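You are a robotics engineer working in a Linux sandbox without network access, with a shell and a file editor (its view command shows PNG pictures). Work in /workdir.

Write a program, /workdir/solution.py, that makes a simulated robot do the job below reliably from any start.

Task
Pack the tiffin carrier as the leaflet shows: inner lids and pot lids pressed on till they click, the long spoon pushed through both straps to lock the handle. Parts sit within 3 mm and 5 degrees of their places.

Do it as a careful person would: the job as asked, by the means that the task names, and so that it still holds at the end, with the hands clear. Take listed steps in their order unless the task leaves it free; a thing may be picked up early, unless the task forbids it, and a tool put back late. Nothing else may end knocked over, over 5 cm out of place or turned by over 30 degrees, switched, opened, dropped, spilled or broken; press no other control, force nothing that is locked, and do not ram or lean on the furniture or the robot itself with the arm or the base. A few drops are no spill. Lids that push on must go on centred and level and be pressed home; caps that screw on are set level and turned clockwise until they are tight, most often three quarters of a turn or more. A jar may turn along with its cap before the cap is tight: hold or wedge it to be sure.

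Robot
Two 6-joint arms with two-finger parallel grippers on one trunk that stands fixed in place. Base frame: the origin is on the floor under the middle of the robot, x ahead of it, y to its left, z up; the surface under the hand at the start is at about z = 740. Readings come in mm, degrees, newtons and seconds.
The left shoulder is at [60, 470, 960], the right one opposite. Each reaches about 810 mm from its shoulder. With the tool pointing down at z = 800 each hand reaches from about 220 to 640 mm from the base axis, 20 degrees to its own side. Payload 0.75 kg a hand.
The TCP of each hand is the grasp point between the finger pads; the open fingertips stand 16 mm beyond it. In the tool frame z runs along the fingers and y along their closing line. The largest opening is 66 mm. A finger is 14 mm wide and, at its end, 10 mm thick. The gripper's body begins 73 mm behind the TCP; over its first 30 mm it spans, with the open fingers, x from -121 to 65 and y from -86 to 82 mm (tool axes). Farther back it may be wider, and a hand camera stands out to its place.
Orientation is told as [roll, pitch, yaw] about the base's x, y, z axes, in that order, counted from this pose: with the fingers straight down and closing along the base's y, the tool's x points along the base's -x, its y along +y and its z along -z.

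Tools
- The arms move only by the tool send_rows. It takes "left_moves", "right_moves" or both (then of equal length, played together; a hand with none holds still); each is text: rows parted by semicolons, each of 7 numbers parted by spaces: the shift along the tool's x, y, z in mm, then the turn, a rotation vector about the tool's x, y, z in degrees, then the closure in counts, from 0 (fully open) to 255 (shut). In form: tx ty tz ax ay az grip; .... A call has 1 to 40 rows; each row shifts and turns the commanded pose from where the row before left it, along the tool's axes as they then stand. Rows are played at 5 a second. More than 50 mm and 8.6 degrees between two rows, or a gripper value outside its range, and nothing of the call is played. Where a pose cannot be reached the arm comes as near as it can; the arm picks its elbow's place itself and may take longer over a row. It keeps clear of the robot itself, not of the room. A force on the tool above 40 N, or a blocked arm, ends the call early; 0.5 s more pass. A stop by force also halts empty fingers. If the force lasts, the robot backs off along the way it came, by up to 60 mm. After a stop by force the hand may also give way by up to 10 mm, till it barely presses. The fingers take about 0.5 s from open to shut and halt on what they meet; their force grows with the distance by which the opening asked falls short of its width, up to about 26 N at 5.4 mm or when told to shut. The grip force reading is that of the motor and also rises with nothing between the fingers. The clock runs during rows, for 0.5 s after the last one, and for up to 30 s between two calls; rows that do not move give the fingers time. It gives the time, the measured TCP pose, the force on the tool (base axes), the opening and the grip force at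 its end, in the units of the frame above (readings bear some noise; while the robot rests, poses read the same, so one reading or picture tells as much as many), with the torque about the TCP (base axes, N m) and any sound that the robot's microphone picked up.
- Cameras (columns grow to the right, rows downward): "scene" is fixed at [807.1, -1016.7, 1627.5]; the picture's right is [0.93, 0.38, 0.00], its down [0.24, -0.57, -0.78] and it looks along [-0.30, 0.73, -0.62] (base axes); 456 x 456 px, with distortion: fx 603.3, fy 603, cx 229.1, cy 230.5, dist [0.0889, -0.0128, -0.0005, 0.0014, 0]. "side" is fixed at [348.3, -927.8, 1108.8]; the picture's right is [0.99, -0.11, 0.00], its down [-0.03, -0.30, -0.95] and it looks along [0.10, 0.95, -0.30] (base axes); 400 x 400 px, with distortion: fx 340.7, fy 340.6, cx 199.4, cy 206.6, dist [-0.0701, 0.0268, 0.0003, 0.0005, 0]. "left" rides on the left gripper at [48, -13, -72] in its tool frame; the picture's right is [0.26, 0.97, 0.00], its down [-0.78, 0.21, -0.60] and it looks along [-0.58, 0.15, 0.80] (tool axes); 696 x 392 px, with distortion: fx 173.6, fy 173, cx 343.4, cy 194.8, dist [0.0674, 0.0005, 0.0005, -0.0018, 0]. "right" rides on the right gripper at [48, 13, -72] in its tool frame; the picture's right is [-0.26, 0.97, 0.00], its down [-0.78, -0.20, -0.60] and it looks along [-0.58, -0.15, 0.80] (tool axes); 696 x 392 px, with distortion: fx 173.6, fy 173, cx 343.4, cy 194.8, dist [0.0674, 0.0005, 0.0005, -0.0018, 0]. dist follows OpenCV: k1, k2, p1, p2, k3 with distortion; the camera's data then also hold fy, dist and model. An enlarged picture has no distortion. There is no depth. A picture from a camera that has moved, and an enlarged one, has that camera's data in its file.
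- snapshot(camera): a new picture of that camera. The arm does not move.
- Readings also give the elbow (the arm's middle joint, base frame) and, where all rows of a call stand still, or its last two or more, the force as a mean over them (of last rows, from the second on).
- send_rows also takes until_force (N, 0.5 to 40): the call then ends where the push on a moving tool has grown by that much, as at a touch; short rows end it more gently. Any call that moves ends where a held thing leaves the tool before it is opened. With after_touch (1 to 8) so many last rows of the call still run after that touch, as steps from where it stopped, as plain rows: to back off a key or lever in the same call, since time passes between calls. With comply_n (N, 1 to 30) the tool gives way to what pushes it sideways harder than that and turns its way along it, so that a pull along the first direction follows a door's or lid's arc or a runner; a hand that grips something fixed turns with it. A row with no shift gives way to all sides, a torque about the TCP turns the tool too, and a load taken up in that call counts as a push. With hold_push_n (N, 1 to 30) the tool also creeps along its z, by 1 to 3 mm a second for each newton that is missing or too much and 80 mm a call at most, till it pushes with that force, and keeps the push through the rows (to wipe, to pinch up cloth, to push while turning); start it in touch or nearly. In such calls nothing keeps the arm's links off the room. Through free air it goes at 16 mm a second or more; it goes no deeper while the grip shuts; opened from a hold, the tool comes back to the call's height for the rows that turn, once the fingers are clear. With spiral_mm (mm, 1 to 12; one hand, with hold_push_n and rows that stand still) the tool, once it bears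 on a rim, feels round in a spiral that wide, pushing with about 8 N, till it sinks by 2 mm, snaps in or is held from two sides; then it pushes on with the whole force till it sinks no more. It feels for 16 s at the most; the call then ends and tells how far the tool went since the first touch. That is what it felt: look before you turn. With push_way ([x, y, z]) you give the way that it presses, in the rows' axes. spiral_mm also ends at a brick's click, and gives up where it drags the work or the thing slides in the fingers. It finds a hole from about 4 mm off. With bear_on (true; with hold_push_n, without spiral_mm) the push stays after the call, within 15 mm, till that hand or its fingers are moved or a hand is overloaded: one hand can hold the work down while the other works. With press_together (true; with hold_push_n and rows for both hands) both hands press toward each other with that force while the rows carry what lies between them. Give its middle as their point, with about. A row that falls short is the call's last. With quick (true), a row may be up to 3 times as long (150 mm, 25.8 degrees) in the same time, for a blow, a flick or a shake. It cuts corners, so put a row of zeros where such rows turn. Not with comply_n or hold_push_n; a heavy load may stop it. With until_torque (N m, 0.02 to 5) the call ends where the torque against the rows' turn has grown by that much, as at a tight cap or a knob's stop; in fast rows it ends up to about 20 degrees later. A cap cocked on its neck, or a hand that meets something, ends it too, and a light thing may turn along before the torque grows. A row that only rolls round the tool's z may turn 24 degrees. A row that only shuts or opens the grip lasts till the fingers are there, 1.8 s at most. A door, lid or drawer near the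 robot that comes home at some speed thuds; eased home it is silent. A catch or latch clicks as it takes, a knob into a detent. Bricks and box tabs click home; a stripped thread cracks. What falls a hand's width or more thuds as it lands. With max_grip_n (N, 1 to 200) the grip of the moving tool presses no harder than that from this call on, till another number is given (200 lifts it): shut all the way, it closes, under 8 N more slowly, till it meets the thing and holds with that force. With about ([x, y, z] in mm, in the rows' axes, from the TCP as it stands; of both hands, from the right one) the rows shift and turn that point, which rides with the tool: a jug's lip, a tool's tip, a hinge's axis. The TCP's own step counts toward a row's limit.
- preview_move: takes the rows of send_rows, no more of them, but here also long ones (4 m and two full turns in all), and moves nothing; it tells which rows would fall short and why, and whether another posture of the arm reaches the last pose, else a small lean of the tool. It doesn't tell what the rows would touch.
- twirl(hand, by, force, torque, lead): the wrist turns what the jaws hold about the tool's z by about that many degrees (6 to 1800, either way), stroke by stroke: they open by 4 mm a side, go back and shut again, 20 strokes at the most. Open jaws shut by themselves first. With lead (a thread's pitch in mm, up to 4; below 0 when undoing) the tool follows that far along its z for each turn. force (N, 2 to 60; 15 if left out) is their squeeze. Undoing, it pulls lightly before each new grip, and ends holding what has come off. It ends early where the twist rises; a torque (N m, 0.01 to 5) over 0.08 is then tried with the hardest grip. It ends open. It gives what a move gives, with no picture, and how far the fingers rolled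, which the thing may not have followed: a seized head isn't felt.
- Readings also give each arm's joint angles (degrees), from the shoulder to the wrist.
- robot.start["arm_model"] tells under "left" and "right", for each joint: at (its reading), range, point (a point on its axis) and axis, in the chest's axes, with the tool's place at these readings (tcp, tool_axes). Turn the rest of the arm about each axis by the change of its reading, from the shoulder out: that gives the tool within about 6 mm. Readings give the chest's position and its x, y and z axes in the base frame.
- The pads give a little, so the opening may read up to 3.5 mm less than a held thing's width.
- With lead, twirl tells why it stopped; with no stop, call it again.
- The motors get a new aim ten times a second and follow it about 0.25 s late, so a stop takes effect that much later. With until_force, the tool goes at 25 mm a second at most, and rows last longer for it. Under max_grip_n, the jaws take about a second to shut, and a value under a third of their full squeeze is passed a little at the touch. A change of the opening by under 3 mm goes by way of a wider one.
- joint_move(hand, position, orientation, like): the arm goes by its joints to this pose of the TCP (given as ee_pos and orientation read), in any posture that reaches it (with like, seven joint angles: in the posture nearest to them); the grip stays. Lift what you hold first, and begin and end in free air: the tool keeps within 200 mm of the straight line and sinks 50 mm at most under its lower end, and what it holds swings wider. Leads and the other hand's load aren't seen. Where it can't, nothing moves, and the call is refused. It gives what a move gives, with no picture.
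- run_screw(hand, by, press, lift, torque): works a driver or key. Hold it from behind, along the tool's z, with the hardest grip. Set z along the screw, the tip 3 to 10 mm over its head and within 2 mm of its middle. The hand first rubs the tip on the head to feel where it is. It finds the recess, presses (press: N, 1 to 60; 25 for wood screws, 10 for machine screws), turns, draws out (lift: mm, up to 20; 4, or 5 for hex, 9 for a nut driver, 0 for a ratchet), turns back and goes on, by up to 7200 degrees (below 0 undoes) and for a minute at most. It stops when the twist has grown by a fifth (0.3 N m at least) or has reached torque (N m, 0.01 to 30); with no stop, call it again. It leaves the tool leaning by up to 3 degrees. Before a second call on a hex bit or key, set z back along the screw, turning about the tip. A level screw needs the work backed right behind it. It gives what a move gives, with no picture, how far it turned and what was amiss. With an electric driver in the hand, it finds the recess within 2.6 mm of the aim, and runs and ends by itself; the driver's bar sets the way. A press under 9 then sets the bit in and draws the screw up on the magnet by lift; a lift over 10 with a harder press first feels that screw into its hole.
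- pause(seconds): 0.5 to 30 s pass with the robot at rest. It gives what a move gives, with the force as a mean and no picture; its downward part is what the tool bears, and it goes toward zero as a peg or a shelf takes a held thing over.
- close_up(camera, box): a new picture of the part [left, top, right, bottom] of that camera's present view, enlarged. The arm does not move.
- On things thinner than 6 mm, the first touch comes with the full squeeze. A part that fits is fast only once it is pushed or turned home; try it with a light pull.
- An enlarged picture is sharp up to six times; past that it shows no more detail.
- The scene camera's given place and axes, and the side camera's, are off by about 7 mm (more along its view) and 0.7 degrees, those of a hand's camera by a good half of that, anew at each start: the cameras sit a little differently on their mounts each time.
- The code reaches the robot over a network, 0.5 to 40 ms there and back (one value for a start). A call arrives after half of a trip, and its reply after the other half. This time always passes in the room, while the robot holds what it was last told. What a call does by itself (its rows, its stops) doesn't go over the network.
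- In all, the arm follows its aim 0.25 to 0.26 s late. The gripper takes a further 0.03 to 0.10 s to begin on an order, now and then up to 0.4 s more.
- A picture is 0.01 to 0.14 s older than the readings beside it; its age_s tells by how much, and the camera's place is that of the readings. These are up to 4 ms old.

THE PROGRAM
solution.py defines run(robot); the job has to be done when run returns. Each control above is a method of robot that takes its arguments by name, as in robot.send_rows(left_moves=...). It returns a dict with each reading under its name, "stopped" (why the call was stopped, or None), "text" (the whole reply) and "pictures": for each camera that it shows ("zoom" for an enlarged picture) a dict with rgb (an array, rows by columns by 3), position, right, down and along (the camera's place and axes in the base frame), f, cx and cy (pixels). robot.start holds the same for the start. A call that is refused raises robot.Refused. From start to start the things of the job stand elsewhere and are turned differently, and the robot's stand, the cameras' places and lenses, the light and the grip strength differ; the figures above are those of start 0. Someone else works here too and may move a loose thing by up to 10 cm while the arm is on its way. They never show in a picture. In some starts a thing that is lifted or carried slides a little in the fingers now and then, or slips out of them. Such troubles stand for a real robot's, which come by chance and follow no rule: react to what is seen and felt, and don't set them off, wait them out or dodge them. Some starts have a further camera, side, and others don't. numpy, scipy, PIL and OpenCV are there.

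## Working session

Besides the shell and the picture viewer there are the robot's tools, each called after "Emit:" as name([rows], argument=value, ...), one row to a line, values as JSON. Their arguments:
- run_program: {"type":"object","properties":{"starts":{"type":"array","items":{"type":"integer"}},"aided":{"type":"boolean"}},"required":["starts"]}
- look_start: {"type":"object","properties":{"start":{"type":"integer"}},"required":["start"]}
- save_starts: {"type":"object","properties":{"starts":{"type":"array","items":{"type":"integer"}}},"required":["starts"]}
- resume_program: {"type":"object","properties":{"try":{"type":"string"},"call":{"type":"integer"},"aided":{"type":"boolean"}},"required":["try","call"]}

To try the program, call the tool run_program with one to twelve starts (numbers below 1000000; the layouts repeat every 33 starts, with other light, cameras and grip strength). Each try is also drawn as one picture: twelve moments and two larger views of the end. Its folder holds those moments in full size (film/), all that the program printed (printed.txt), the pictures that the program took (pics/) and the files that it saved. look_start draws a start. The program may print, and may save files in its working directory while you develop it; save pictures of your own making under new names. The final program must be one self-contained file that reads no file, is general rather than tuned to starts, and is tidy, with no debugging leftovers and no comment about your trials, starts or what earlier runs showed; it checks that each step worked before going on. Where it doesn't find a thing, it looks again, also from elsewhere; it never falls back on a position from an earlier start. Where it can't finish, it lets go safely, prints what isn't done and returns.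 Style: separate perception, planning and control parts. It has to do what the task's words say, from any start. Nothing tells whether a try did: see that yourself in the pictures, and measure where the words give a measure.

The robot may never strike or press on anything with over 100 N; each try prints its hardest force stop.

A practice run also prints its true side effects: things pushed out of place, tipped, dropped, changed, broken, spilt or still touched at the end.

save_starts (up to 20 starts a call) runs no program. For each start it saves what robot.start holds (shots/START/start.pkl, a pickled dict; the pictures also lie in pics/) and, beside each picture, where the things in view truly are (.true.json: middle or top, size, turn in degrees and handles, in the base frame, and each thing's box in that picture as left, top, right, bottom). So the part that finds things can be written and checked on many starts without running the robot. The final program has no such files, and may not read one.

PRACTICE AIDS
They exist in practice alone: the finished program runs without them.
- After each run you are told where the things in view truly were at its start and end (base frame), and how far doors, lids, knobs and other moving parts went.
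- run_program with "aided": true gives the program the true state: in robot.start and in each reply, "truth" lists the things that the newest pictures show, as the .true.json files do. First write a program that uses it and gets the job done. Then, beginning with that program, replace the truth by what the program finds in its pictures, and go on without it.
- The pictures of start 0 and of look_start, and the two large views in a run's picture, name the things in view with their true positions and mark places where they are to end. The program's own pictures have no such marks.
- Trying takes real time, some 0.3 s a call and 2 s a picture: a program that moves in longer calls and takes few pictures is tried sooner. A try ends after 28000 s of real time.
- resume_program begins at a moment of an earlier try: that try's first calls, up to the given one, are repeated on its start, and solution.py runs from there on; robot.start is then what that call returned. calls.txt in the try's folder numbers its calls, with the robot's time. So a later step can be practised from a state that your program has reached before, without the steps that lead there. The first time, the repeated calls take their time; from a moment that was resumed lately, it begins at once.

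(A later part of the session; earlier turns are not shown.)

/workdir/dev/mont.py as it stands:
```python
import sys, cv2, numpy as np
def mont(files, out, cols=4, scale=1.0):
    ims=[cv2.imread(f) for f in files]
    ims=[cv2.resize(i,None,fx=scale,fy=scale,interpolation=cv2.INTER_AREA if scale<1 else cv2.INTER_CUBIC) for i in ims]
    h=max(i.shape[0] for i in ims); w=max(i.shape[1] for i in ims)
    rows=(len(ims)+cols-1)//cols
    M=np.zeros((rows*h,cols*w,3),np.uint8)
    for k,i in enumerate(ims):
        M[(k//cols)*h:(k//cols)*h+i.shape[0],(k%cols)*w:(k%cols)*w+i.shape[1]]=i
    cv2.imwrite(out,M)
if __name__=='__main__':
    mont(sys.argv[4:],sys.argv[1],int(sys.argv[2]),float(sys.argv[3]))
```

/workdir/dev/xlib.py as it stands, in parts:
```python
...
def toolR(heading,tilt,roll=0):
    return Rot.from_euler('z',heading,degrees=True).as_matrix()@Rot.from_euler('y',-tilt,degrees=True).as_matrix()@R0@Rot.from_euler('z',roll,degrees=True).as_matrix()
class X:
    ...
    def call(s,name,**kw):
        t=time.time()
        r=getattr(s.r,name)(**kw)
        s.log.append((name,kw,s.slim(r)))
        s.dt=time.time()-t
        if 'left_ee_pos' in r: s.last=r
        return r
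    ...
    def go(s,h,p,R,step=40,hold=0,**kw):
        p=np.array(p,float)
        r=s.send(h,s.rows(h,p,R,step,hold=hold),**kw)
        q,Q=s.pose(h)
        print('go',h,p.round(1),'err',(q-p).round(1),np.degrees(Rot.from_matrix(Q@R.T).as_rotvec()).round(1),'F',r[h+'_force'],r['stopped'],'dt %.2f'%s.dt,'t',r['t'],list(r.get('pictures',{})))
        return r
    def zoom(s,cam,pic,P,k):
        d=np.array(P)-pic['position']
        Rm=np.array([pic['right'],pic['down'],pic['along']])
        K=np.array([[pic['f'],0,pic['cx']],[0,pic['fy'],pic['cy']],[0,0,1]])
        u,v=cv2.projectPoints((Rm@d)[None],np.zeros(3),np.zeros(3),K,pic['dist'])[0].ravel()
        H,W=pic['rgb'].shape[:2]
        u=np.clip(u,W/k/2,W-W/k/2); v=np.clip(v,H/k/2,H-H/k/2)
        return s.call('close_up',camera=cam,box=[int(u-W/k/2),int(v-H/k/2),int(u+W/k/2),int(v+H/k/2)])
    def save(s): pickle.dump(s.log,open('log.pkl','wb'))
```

```bash
cd /workdir; D=$(ls -d runs/* | tail -1); cut -c1-700 $D/printed.txt | head -n -24 | grep -v '^left_\|^chest'; python3 dev/mont.py /tmp/m.png 2 1.2 $D/pics/00[3-7]*.png
```

```text
/workdir/runs/004_start0 ['.link', 'solution.py', 'printed.txt', 'pics']
[{'name': 'carrier frame', 'centre': [415.0, 20.0, 875.0], 'size': [126.0, 122.0, 250.0], 'yaw': -90.0, 'tilt': 0, 'foot_top_z': [750.0, 1000.0]}, {'name': 'rice tier', 'centre': [550.0, -140.0, 777.0], 'size': [117.0, 117.0, 54.0], 'yaw': -90.0, 'tilt': 0, 'foot_top_z': [750.0, 804.0]}, {'name': 'dal tier', 'centre': [585.0, 168.0, 777.0], 'size': [117.0, 117.0, 54.0], 'yaw': 100.0, 'tilt': 0, 'foot_top_z': [750.0, 804.0]}, {'name': 'rasam tier', 'centre': [633.0, 373.0, 777.0], 'size': [117.0, 117.0, 54.0], 'yaw': 9.0, 'tilt': 0, 'foot_top_z': [750.0, 804.0]}, {'name': 'empty tier', 'centre': [400.0, -140.0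, 777.0], 'size': [117.0, 117.0, 54.0], 'yaw': -90.0, 'tilt': 0, 'foot_top_z': [750.
go left [ 300.  250. 1050.] err [ 2.1 -4.  -0.1] [-0.  -0.1  0.2] F [1.7, -1.9, 0.4] None dt 1.69 t 1.4 []
t: 1.4
right_ee_pos: [351.2, -225.0, 1035.8]
right_orientation: [-0.4, 0.7, 0.3]
right_force: [-0.6, 0.1, -0.6]
right_ft_torque: [-0.06, 0.02, -0.01]
right_grip_width: 66.1
right_grip_force: 0.1
right_joint angles: [40.0, 4.7, 0.0, 88.8, 0.2, 87.3, 39.6]
right_elbow: [122.2, -414.9, 1254.4]
left joints allow a turn about the tool's z of: [190.0, -150.0]
go right [ 540. -120.  980.] err [-1.7 -2.5  0.7] [-0.3  0.6  0.1] F [-5.2, -3.6, -1.6] None dt 1.92 t 3.1 []
t: 3.1
right_ee_pos: [538.3, -122.5, 980.7]
right_orientation: [-0.2, -19.4, 10.2]
right_force: [-5.2, -3.6, -1.6]
right_ft_torque: [0.06, -0.04, -0.01]
right_grip_width: 66.1
right_grip_force: 0.0
right_joint angles: [39.2, 38.3, 0.0, 49.6, -9.7, 75.2, 30.0]
right_elbow: [240.9, -321.6, 1160.1]
right joints allow a turn about the tool's z of: [140.0, -200.0]
taken 1.2955031394958496 dict_keys(['stopped', 'text', 'taken', 'truth', 'pictures'])
3.07 times; it has an f, cx and cy of its own 1.0784542560577393 dict_keys(['stopped', 'text', '3.07 times; it has an f, cx and cy of its own', 'truth', 'pictures']) {'position': array([ 467.9, -121.6, 1032.9]), 'right': array([0.0668, 0.9942, 0.0841]), 'down': array([ 0.5591, -0.1071,  0.8222]), 'along': array([ 0.8264, -0.0079, -0.563 ]), 'f': 533.8, 'cx': 333.9, 'cy': 401.0, 'age_s': 0.038}
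2.99 times; it has an f, cx and cy of its own 0.6782557964324951 dict_keys(['stopped', 'text', '2.99 times; it has an f, cx and cy of its own', 'truth', 'pictures']) {'position': array([ 467.9, -121.5, 1032.9]), 'right': array([0.0668, 0.9942, 0.0842]), 'down': array([ 0.5589, -0.1072,  0.8223]), 'along': array([ 0.8265, -0.0079, -0.5628]), 'f': 519.4, 'cx': 334.3, 'cy': 192.7, 'age_s': 0.048}
3.01 times; it has an f, cx and cy of its own 0.7350080013275146 dict_keys(['stopped', 'text', '3.01 times; it has an f, cx and cy of its own', 'truth', 'pictures']) {'position': array([ 468. , -121.5, 1033. ]), 'right': array([0.0668, 0.9942, 0.0844]), 'down': array([ 0.5586, -0.1074,  0.8225]), 'along': array([ 0.8267, -0.0078, -0.5625]), 'f': 522.1, 'cx': 692.5, 'cy': 280.6, 'age_s': 0.034}
3.01 times; it has an f, cx and cy of its own 0.7910270690917969 dict_keys(['stopped', 'text', '3.01 times; it has an f, cx and cy of its own', 'truth', 'pictures']) {'position': array([ 468.1, -121.5, 1033. ]), 'right': array([0.0668, 0.9942, 0.0845]), 'down': array([ 0.5584, -0.1075,  0.8226]), 'along': array([ 0.8269, -0.0078, -0.5623]), 'f': 521.8, 'cx': 12.4, 'cy': 280.7, 'age_s': 0.021}
right hand would fall short: row 2 (row 2: joint 2 at its end (1 is at the shoulder); short by 221.0 mm and 0.0 degrees; no clear posture reaches the last pose from here) 0.24570178985595703
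[ 539.1 -122.1  981.2] [-5.0, -5.0, -2.2]
[ 539.2 -122.   981.2] [-6.1, -4.1, -2.0]
[ 539.3 -122.   981.3] [-4.9, -4.0, -1.7]
1 [ 540.  -121.3  980.7] [-0.2, -19.6, 10.2] [-6.0, -5.5, -2.0] [39.2, 38.8, 0.0, 48.8, -9.8, 75.4, 30.0]
1 [ 540.8 -121.2  980.9] [-0.2, -19.7, 10.2] [-3.3, -2.3, -0.3] [39.2, 38.9, 0.0, 48.6, -9.8, 75.5, 30.0]
1 [ 540.2 -120.2  980.8] [-0.1, -19.7, 10.1] [-2.4, -1.4, 0.8] [39.2, 39.0, 0.0, 48.5, -9.8, 75.4, 30.1]
1 [ 540.  -118.2  980.4] [0.0, -19.8, 10.2] [-5.5, -5.7, -2.6] [39.4, 39.2, 0.0, 48.2, -9.8, 75.4, 30.2]
1 [ 539.1 -116.9  980.7] [0.0, -19.8, 10.1] [-5.4, -3.5, -1.8] [39.6, 39.2, 0.0, 48.2, -9.8, 75.4, 30.4]
1 [ 539.3 -115.5  980.4] [0.1, -19.8, 10.1] [-6.1, -5.9, -1.4] [39.7, 39.5, 0.0, 47.7, -9.8, 75.7, 30.5]
1 [ 539.6 -114.8  980.1] [0.1, -19.8, 10.1] [-5.2, -4.6, -1.7] [39.7, 39.7, 0.0, 47.4, -9.8, 75.8, 30.5]
1 [ 538.6 -113.4  980.6] [0.1, -19.7, 10.1] [-4.1, -4.3, -1.1] [39.9, 39.7, 0.0, 47.3, -9.8, 75.9, 30.7]
-1 [ 538.4 -113.1  980.6] [0.1, -19.7, 10.1] [-2.5, -1.9, -0.2] [39.9, 39.7, 0.0, 47.2, -9.8, 75.9, 30.7]
-1 [ 538.7 -112.7  980.6] [0.2, -19.9, 10.1] [0.7, 1.1, 2.4] [39.9, 39.7, 0.0, 47.2, -9.8, 75.7, 30.7]
-1 [ 538.4 -112.8  979.4] [0.2, -19.8, 10.1] [2.6, 2.2, 1.7] [39.9, 39.8, 0.0, 47.4, -9.8, 75.6, 30.7]
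-1 [ 538.5 -113.1  978.6] [0.1, -19.7, 10.1] [3.8, 3.3, 1.3] [39.9, 39.8, 0.0, 47.5, -9.8, 75.6, 30.7]
-1 [ 538.8 -114.4  977.5] [0.0, -19.6, 10.0] [2.9, 3.2, 2.3] [39.8, 39.8, 0.0, 47.7, -9.9, 75.5, 30.7]
-1 [ 539.6 -115.8  976.6] [-0.1, -19.5, 10.0] [4.2, 3.9, 1.6] [39.6, 39.8, 0.0, 47.9, -9.9, 75.5, 30.6]
-1 [ 539.7 -116.3  975.1] [-0.1, -19.5, 10.1] [3.8, 4.1, 0.0] [39.6, 39.7, 0.0, 48.2, -9.9, 75.3, 30.6]
-1 [ 540.3 -117.7  973. ] [-0.2, -19.3, 10.1] [5.5, 3.4, 1.1] [39.4, 39.7, 0.0, 48.5, -9.9, 75.1, 30.5]
```

View /tmp/m.png

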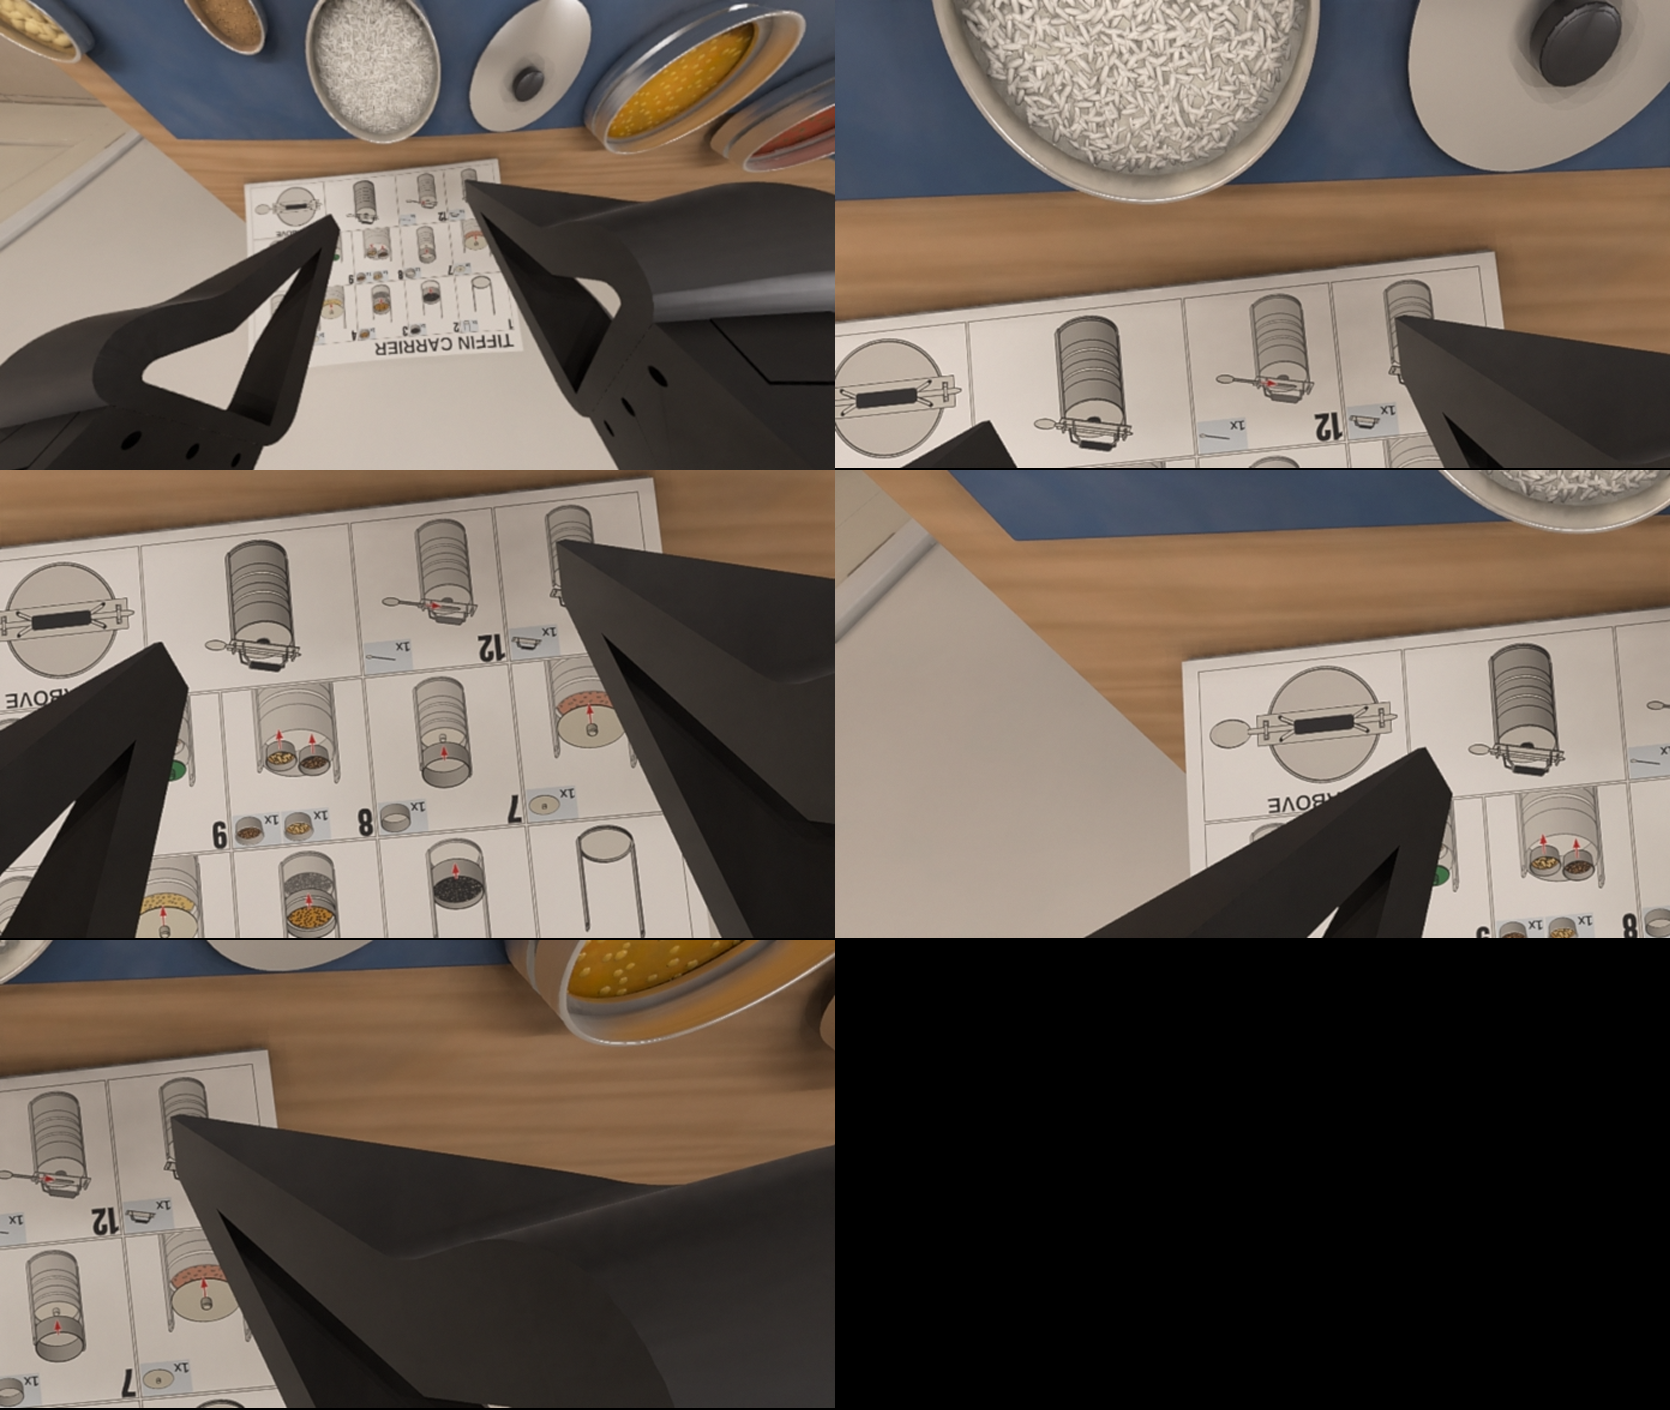

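View /workdir/runs/004_start0/film.png

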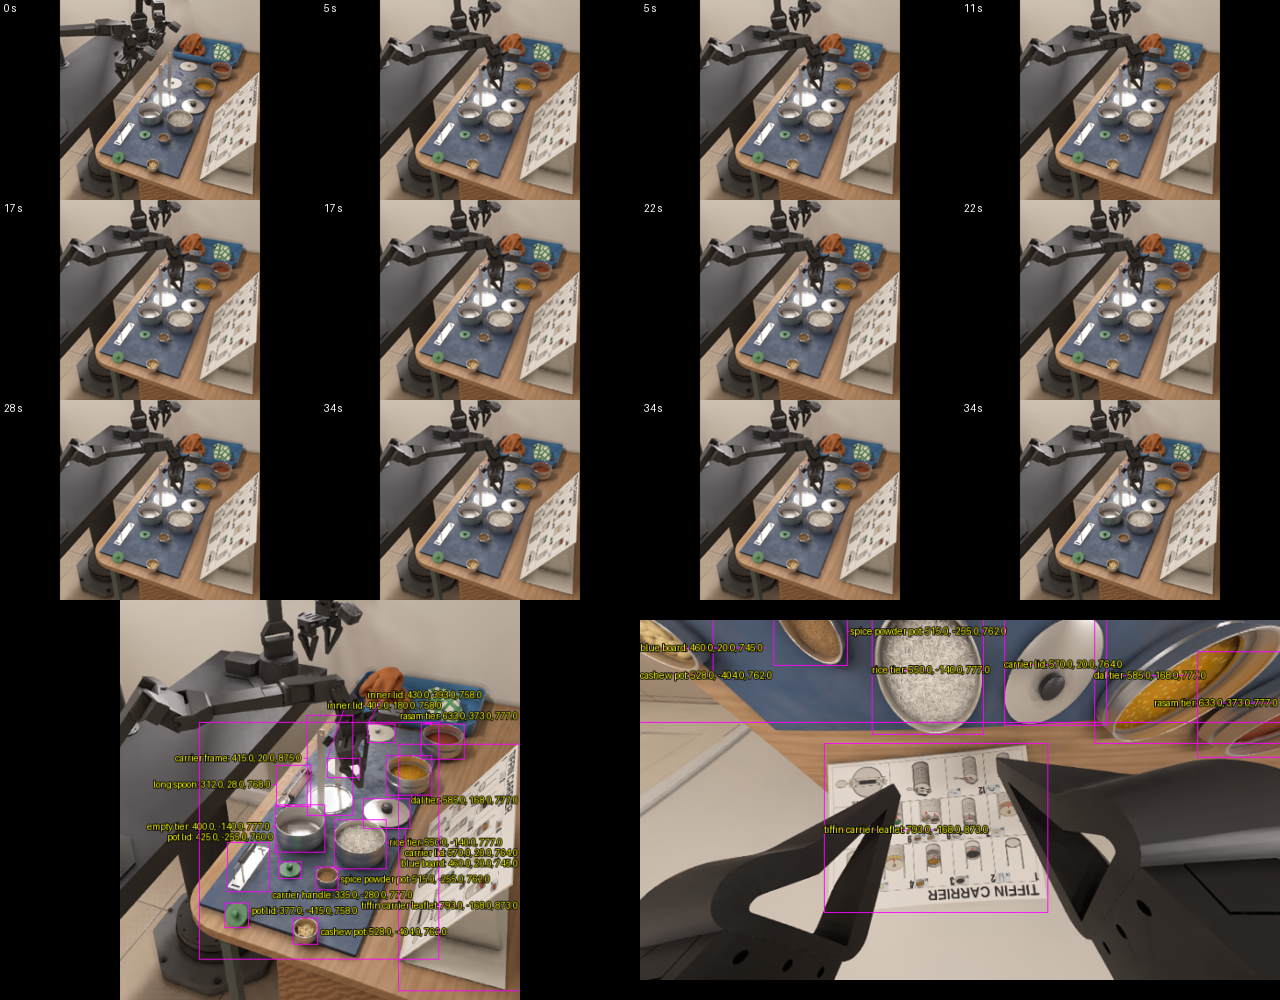

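```bash
cd /workdir; cat > dev/e2.py <<'E'
def run(robot):
    x=X(robot)
    T={}
    for t in robot.start['truth']: T.setdefault(t['name'],np.array(t['centre']))
    F=T['carrier frame']
    pic=robot.start['pictures']['side']
    x.go('left',[300,300,1080],toolR(-20,0))
    x.go('right',[250,-420,1080],toolR(20,0))
    for P in (F+[0,-60,105],F+[0,0,-115],T['rice tier'],T['empty tier'],T['carrier handle'],T['long spoon'],T['spice powder pot']+[-45,0,0],T['dal tier']):
        x.zoom('side',pic,P,6)
    def look(h,p,R,pts):
        x.go(h,p,R,hold=1)
        pic=x.call('snapshot',camera=h)['pictures'][h]
        for P,k in pts: x.zoom(h,pic,P,k)
    if F[1]==20:
        look('right',[330,-150,1020],toolR(60,50),[(F+[0,-60,110],6),(F+[0,60,110],6)])
        look('right',[330,-330,900],toolR(40,0),[(T['carrier handle'],1.5),([425,-255,760],5),(T['spice powder pot'],5),(T['empty tier'],3)])
        look('right',[600,-200,930],toolR(10,35),[([770,-60,860],5),([770,-170,860],5),([760,-290,790],6),([760,-200,790],6),([760,-100,790],6)])
        look('left',[330,90,900],toolR(-40,0),[(T['long spoon'],1.3),(F+[0,0,-120],2.5),([400,180,760],2)])
        look('left',[480,220,890],toolR(-30,0),[(T['dal tier'],2.5),(T['carrier lid'],3)])
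    x.save()
E
cat dev/xlib.py dev/e2.py > solution.py
```

```text
(no output)
```

Emit:
run_program(starts=[0,23], aided=true)

```text
start 0: the program ran to its end; ended at 14 s after 36 calls; force stops 0; side effects: none; picture: runs/005_start0/film.png
truly, at the start (base frame, mm): carrier frame middle [415.0, 20.0, 875.0], turned -90.0 degrees; rice tier middle [550.0, -140.0, 777.0], turned -90.0 degrees; dal tier middle [585.0, 168.0, 777.0], turned 100.0 degrees; rasam tier middle [633.0, 373.0, 777.0], turned 9.0 degrees; empty tier middle [400.0, -140.0, 777.0], turned -90.0 degrees; spice powder pot middle [515.0, -255.0, 762.0], turned -90.0 degrees; cashew pot middle [528.0, -404.0, 762.0], turned 162.0 degrees; carrier lid middle [570.0, 20.0, 764.0], turned -90.0 degrees; carrier handle middle [335.0, -280.0, 777.0], turned -90.0 degrees; long spoon middle [312.0, 28.0, 768.0], turned -90.0 degrees; inner lid middle [400.0, 180.0, 758.0], turned -90.0 degrees; inner lid middle [430.0, 393.0, 758.0], turned -3.0 degrees; pot lid middle [377.0, -415.0, 758.0], turned -106.0 degrees; pot lid middle [425.0, -255.0, 760.0], turned -90.0 degrees; spoon rest middle [312.0, 45.0, 760.0], turned -90.0 degrees; blue board middle [460.0, 20.0, 745.0], turned -90.0 degrees
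truly, at the end (base frame, mm): carrier frame middle [415.0, 20.0, 875.0], turned -90.0 degrees; rice tier middle [550.0, -140.0, 777.0], turned -90.0 degrees; dal tier middle [585.0, 168.0, 777.0], turned 100.0 degrees; rasam tier middle [633.0, 373.0, 777.0], turned 9.0 degrees; empty tier middle [400.0, -140.0, 777.0], turned -90.0 degrees; spice powder pot middle [515.0, -255.0, 762.0], turned -90.0 degrees; cashew pot middle [528.0, -404.0, 762.0], turned 162.0 degrees; carrier lid middle [570.0, 20.0, 764.0], turned -90.0 degrees; carrier handle middle [335.0, -280.0, 777.0], turned -90.0 degrees; long spoon middle [312.0, 28.0, 768.0], turned -90.0 degrees; inner lid middle [400.0, 180.0, 758.0], turned -90.0 degrees; inner lid middle [430.0, 393.0, 758.0], turned -3.0 degrees; pot lid middle [377.0, -415.0, 758.0], turned -106.0 degrees; pot lid middle [425.0, -255.0, 760.0], turned -90.0 degrees; tiffin carrier leaflet middle [793.0, -168.0, 873.0], turned -85.0 degrees; blue board middle [460.0, 20.0, 745.0], turned -90.0 degrees
go left [ 300.  300. 1080.] err [ 2.9 -2.2 -0.1] [-0.3  0.  -0.1] F [1.7, -1.4, 0.7] None dt 2.07 t 1.8 []
go right [ 250. -420. 1080.] err [ 3.5 -1.3  1.8] [ 0.3 -0.4  0. ] F [2.2, 0.8, 2.1] None dt 1.93 t 3.5 []
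go right [ 330. -150. 1020.] err [-4.3  0.6 -1.4] [-0.4 -0.   0.3] F [-0.1, 0.4, 1.1] None dt 2.71 t 5.9 []
go right [ 330. -330.  900.] err [-5.1  0.3 -2.3] [0.5 0.3 0. ] F [-2.5, -1.5, -1.2] None dt 2.56 t 8.0 []
go right [ 600. -200.  930.] err [ 5.  -2.9 -3.5] [-0.2  0.8 -0.4] F [-4.7, -3.0, -0.3] None dt 2.21 t 10.5 []
go left [330.  90. 900.] err [0.2 4.1 1.3] [0.2 0.1 0.5] F [-2.2, 3.2, -1.3] None dt 2.37 t 12.7 []
go left [480. 220. 890.] err [ 0.8 -2.7  0.2] [-0.2 -0.1 -0.4] F [-3.1, 2.8, 1.1] None dt 2.06 t 14.5 []

start 23: the program ran to its end; ended at 4 s after 10 calls; force stops 0; side effects: none; picture: runs/005_start23/film.png
truly, at the start (base frame, mm): carrier frame middle [426.0, -2.0, 875.0], turned 178.0 degrees; rice tier middle [550.0, -140.0, 777.0], turned -90.0 degrees; dal tier middle [621.0, 207.0, 777.0], turned 178.0 degrees; rasam tier middle [552.0, 377.0, 777.0], turned 61.0 degrees; empty tier middle [400.0, -140.0, 777.0], turned -90.0 degrees; spice powder pot middle [494.0, -253.0, 762.0], turned 85.0 degrees; cashew pot middle [574.0, -388.0, 762.0], turned -24.0 degrees; carrier lid middle [569.0, 44.0, 764.0], turned 82.0 degrees; carrier handle middle [335.0, -280.0, 777.0], turned -90.0 degrees; long spoon middle [312.0, 28.0, 768.0], turned -90.0 degrees; inner lid middle [400.0, 180.0, 758.0], turned -90.0 degrees; inner lid middle [353.0, 361.0, 758.0], turned 176.0 degrees; pot lid middle [474.0, -357.0, 760.0], turned 121.0 degrees; pot lid middle [425.0, -255.0, 760.0], turned -90.0 degrees; spoon rest middle [312.0, 45.0, 760.0], turned -90.0 degrees; blue board middle [460.0, 20.0, 745.0], turned -90.0 degrees
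truly, at the end (base frame, mm): carrier frame middle [426.0, -2.0, 875.0], turned 178.0 degrees; rice tier middle [550.0, -140.0, 777.0], turned -90.0 degrees; dal tier middle [621.0, 207.0, 777.0], turned 178.0 degrees; rasam tier middle [552.0, 377.0, 777.0], turned 61.0 degrees; empty tier middle [400.0, -140.0, 777.0], turned -90.0 degrees; spice powder pot middle [494.0, -253.0, 762.0], turned 85.0 degrees; cashew pot middle [574.0, -388.0, 762.0], turned -24.0 degrees; carrier lid middle [569.0, 44.0, 764.0], turned 82.0 degrees; carrier handle middle [335.0, -280.0, 777.0], turned -90.0 degrees; long spoon middle [312.0, 28.0, 768.0], turned -90.0 degrees; inner lid middle [400.0, 180.0, 758.0], turned -90.0 degrees; inner lid middle [353.0, 361.0, 758.0], turned 176.0 degrees; pot lid middle [474.0, -357.0, 760.0], turned 121.0 degrees; pot lid middle [425.0, -255.0, 760.0], turned -90.0 degrees; spoon rest middle [312.0, 45.0, 760.0], turned -90.0 degrees; orange t-shirt middle [389.0, 612.0, 778.0]
go left [ 300.  300. 1080.] err [ 3.5 -0.1 -0.5] [-0.4 -0.1 -0. ] F [2.8, -1.5, 1.5] None dt 2.49 t 1.8 []
go right [ 250. -420. 1080.] err [1.3 2.  0.7] [ 0.7 -0.2 -0.1] F [2.2, 0.8, 1.4] None dt 2.63 t 3.9 []
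```

```bash
cd /workdir; for D in $(ls -d runs/* | tail -2); do ls -l --time-style=full-iso $D | cut -c30-; ls $D/pics | grep png | tr '\n' ' '; done
```

```text
62 1970-01-01 00:00:00.000000000 +0000 calls.txt
96 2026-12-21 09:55:25.079268181 +0000 film
97 1970-01-01 00:00:00.000000000 +0000 film.png
13 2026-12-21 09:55:17.111268181 +0000 log.pkl
96 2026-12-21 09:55:17.083728199 +0000 pics
45 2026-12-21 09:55:14.071268181 +0000 printed.txt
53 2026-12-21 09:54:35.591645805 +0000 solution.py
000_left.png 000_right.png 000_scene.png 000_side.png 003_zoom.png 004_zoom.png 005_zoom.png 006_zoom.png 007_zoom.png 008_zoom.png 009_zoom.png 010_zoom.png 013_right.png 014_zoom.png 015_zoom.png 017_right.png 018_zoom.png 019_zoom.png 020_zoom.png 021_zoom.png 023_right.png 024_zoom.png 025_zoom.png 026_zoom.png 027_zoom.png 028_zoom.png 031_left.png 032_zoom.png 033_zoom.png 034_zoom.png 036_left.png 037_zoom.png 038_zoom.png 
73 1970-01-01 00:00:00.000000000 +0000 calls.txt
96 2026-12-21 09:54:55.859268181 +0000 film
98 1970-01-01 00:00:00.000000000 +0000 film.png
16 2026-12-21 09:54:47.431268181 +0000 log.pkl
96 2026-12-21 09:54:47.418217365 +0000 pics
11 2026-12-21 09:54:42.571268181 +0000 printed.txt
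53 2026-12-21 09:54:36.045741971 +0000 solution.py
000_left.png 000_right.png 000_scene.png 000_side.png 003_zoom.png 004_zoom.png 005_zoom.png 006_zoom.png 007_zoom.png 008_zoom.png 009_zoom.png 010_zoom.png 
```

```bash
cd /workdir; A=runs/005_start0/pics; B=runs/005_start23/pics; python3 dev/mont.py /tmp/m.png 4 1.1 $A/00[3-9]_zoom.png $A/010_zoom.png $B/00[34]_zoom.png $B/007_zoom.png $B/008_zoom.png; python3 dev/mont.py /tmp/m2.png 2 1.2 $A/01[3-9]*.png $A/02[01]*.png
```

```text
(no output)
```

View /tmp/m.png

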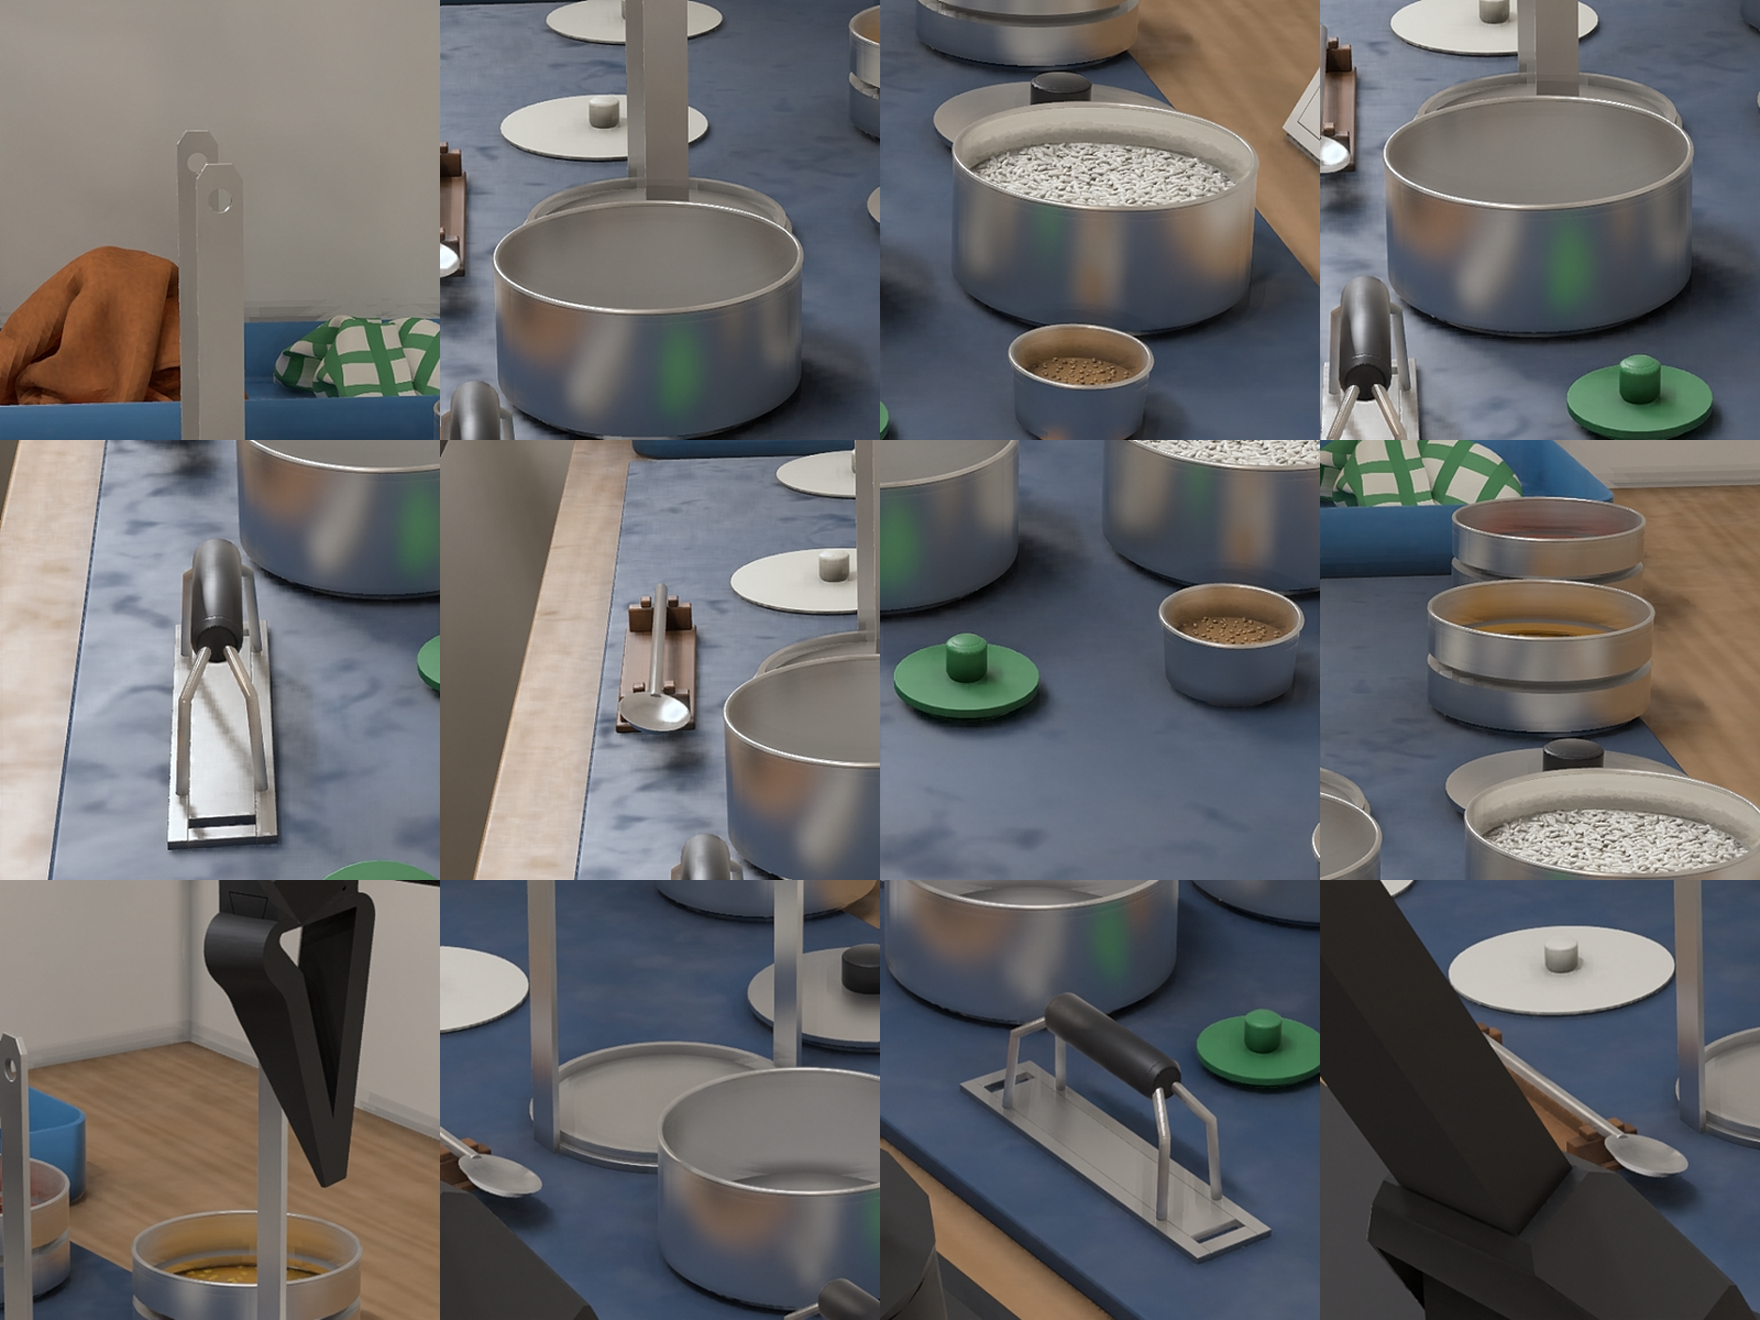

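View /tmp/m2.png

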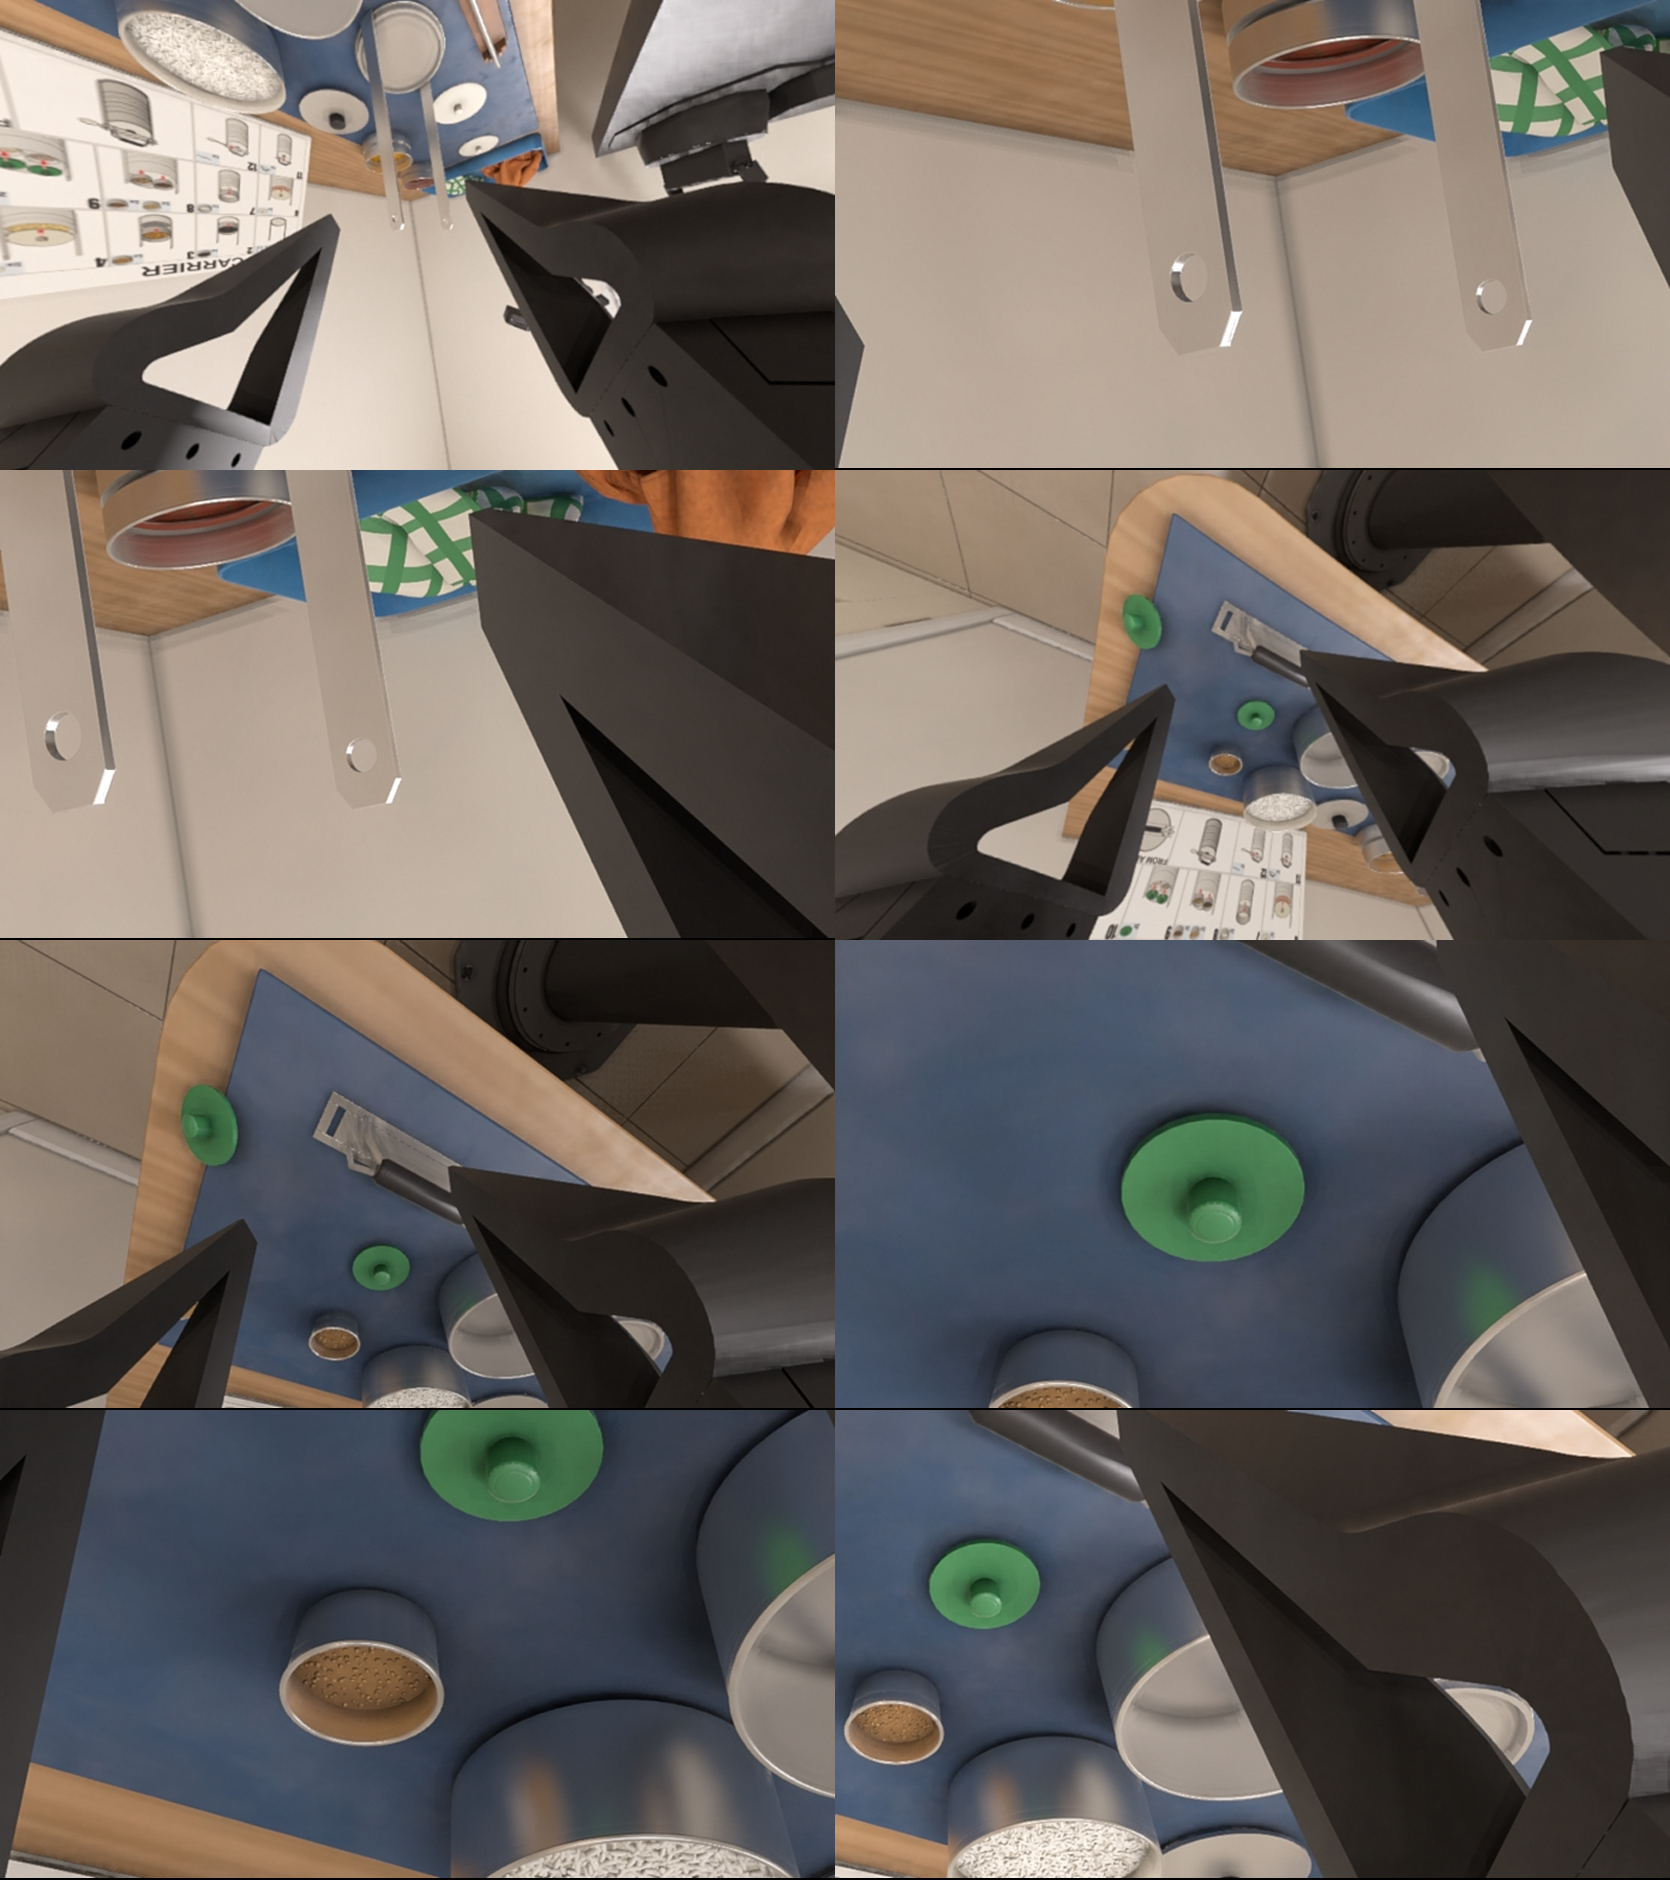

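```bash
cd /workdir; A=runs/005_start0/pics; python3 - <<'E'
import cv2,numpy as np
A='runs/005_start0/pics/'
ims=[cv2.imread(A+f'{n:03d}_zoom.png')[::-1,::-1] for n in (24,25,26,27,32,33,34,37)]
ims=[i[:390] for i in ims]
M=np.vstack([np.hstack(ims[i:i+2]) for i in range(0,8,2)])
cv2.imwrite('/tmp/m.png',cv2.resize(M,None,fx=1.2,fy=1.2,interpolation=cv2.INTER_CUBIC))
E
```

```text
(no output)
```

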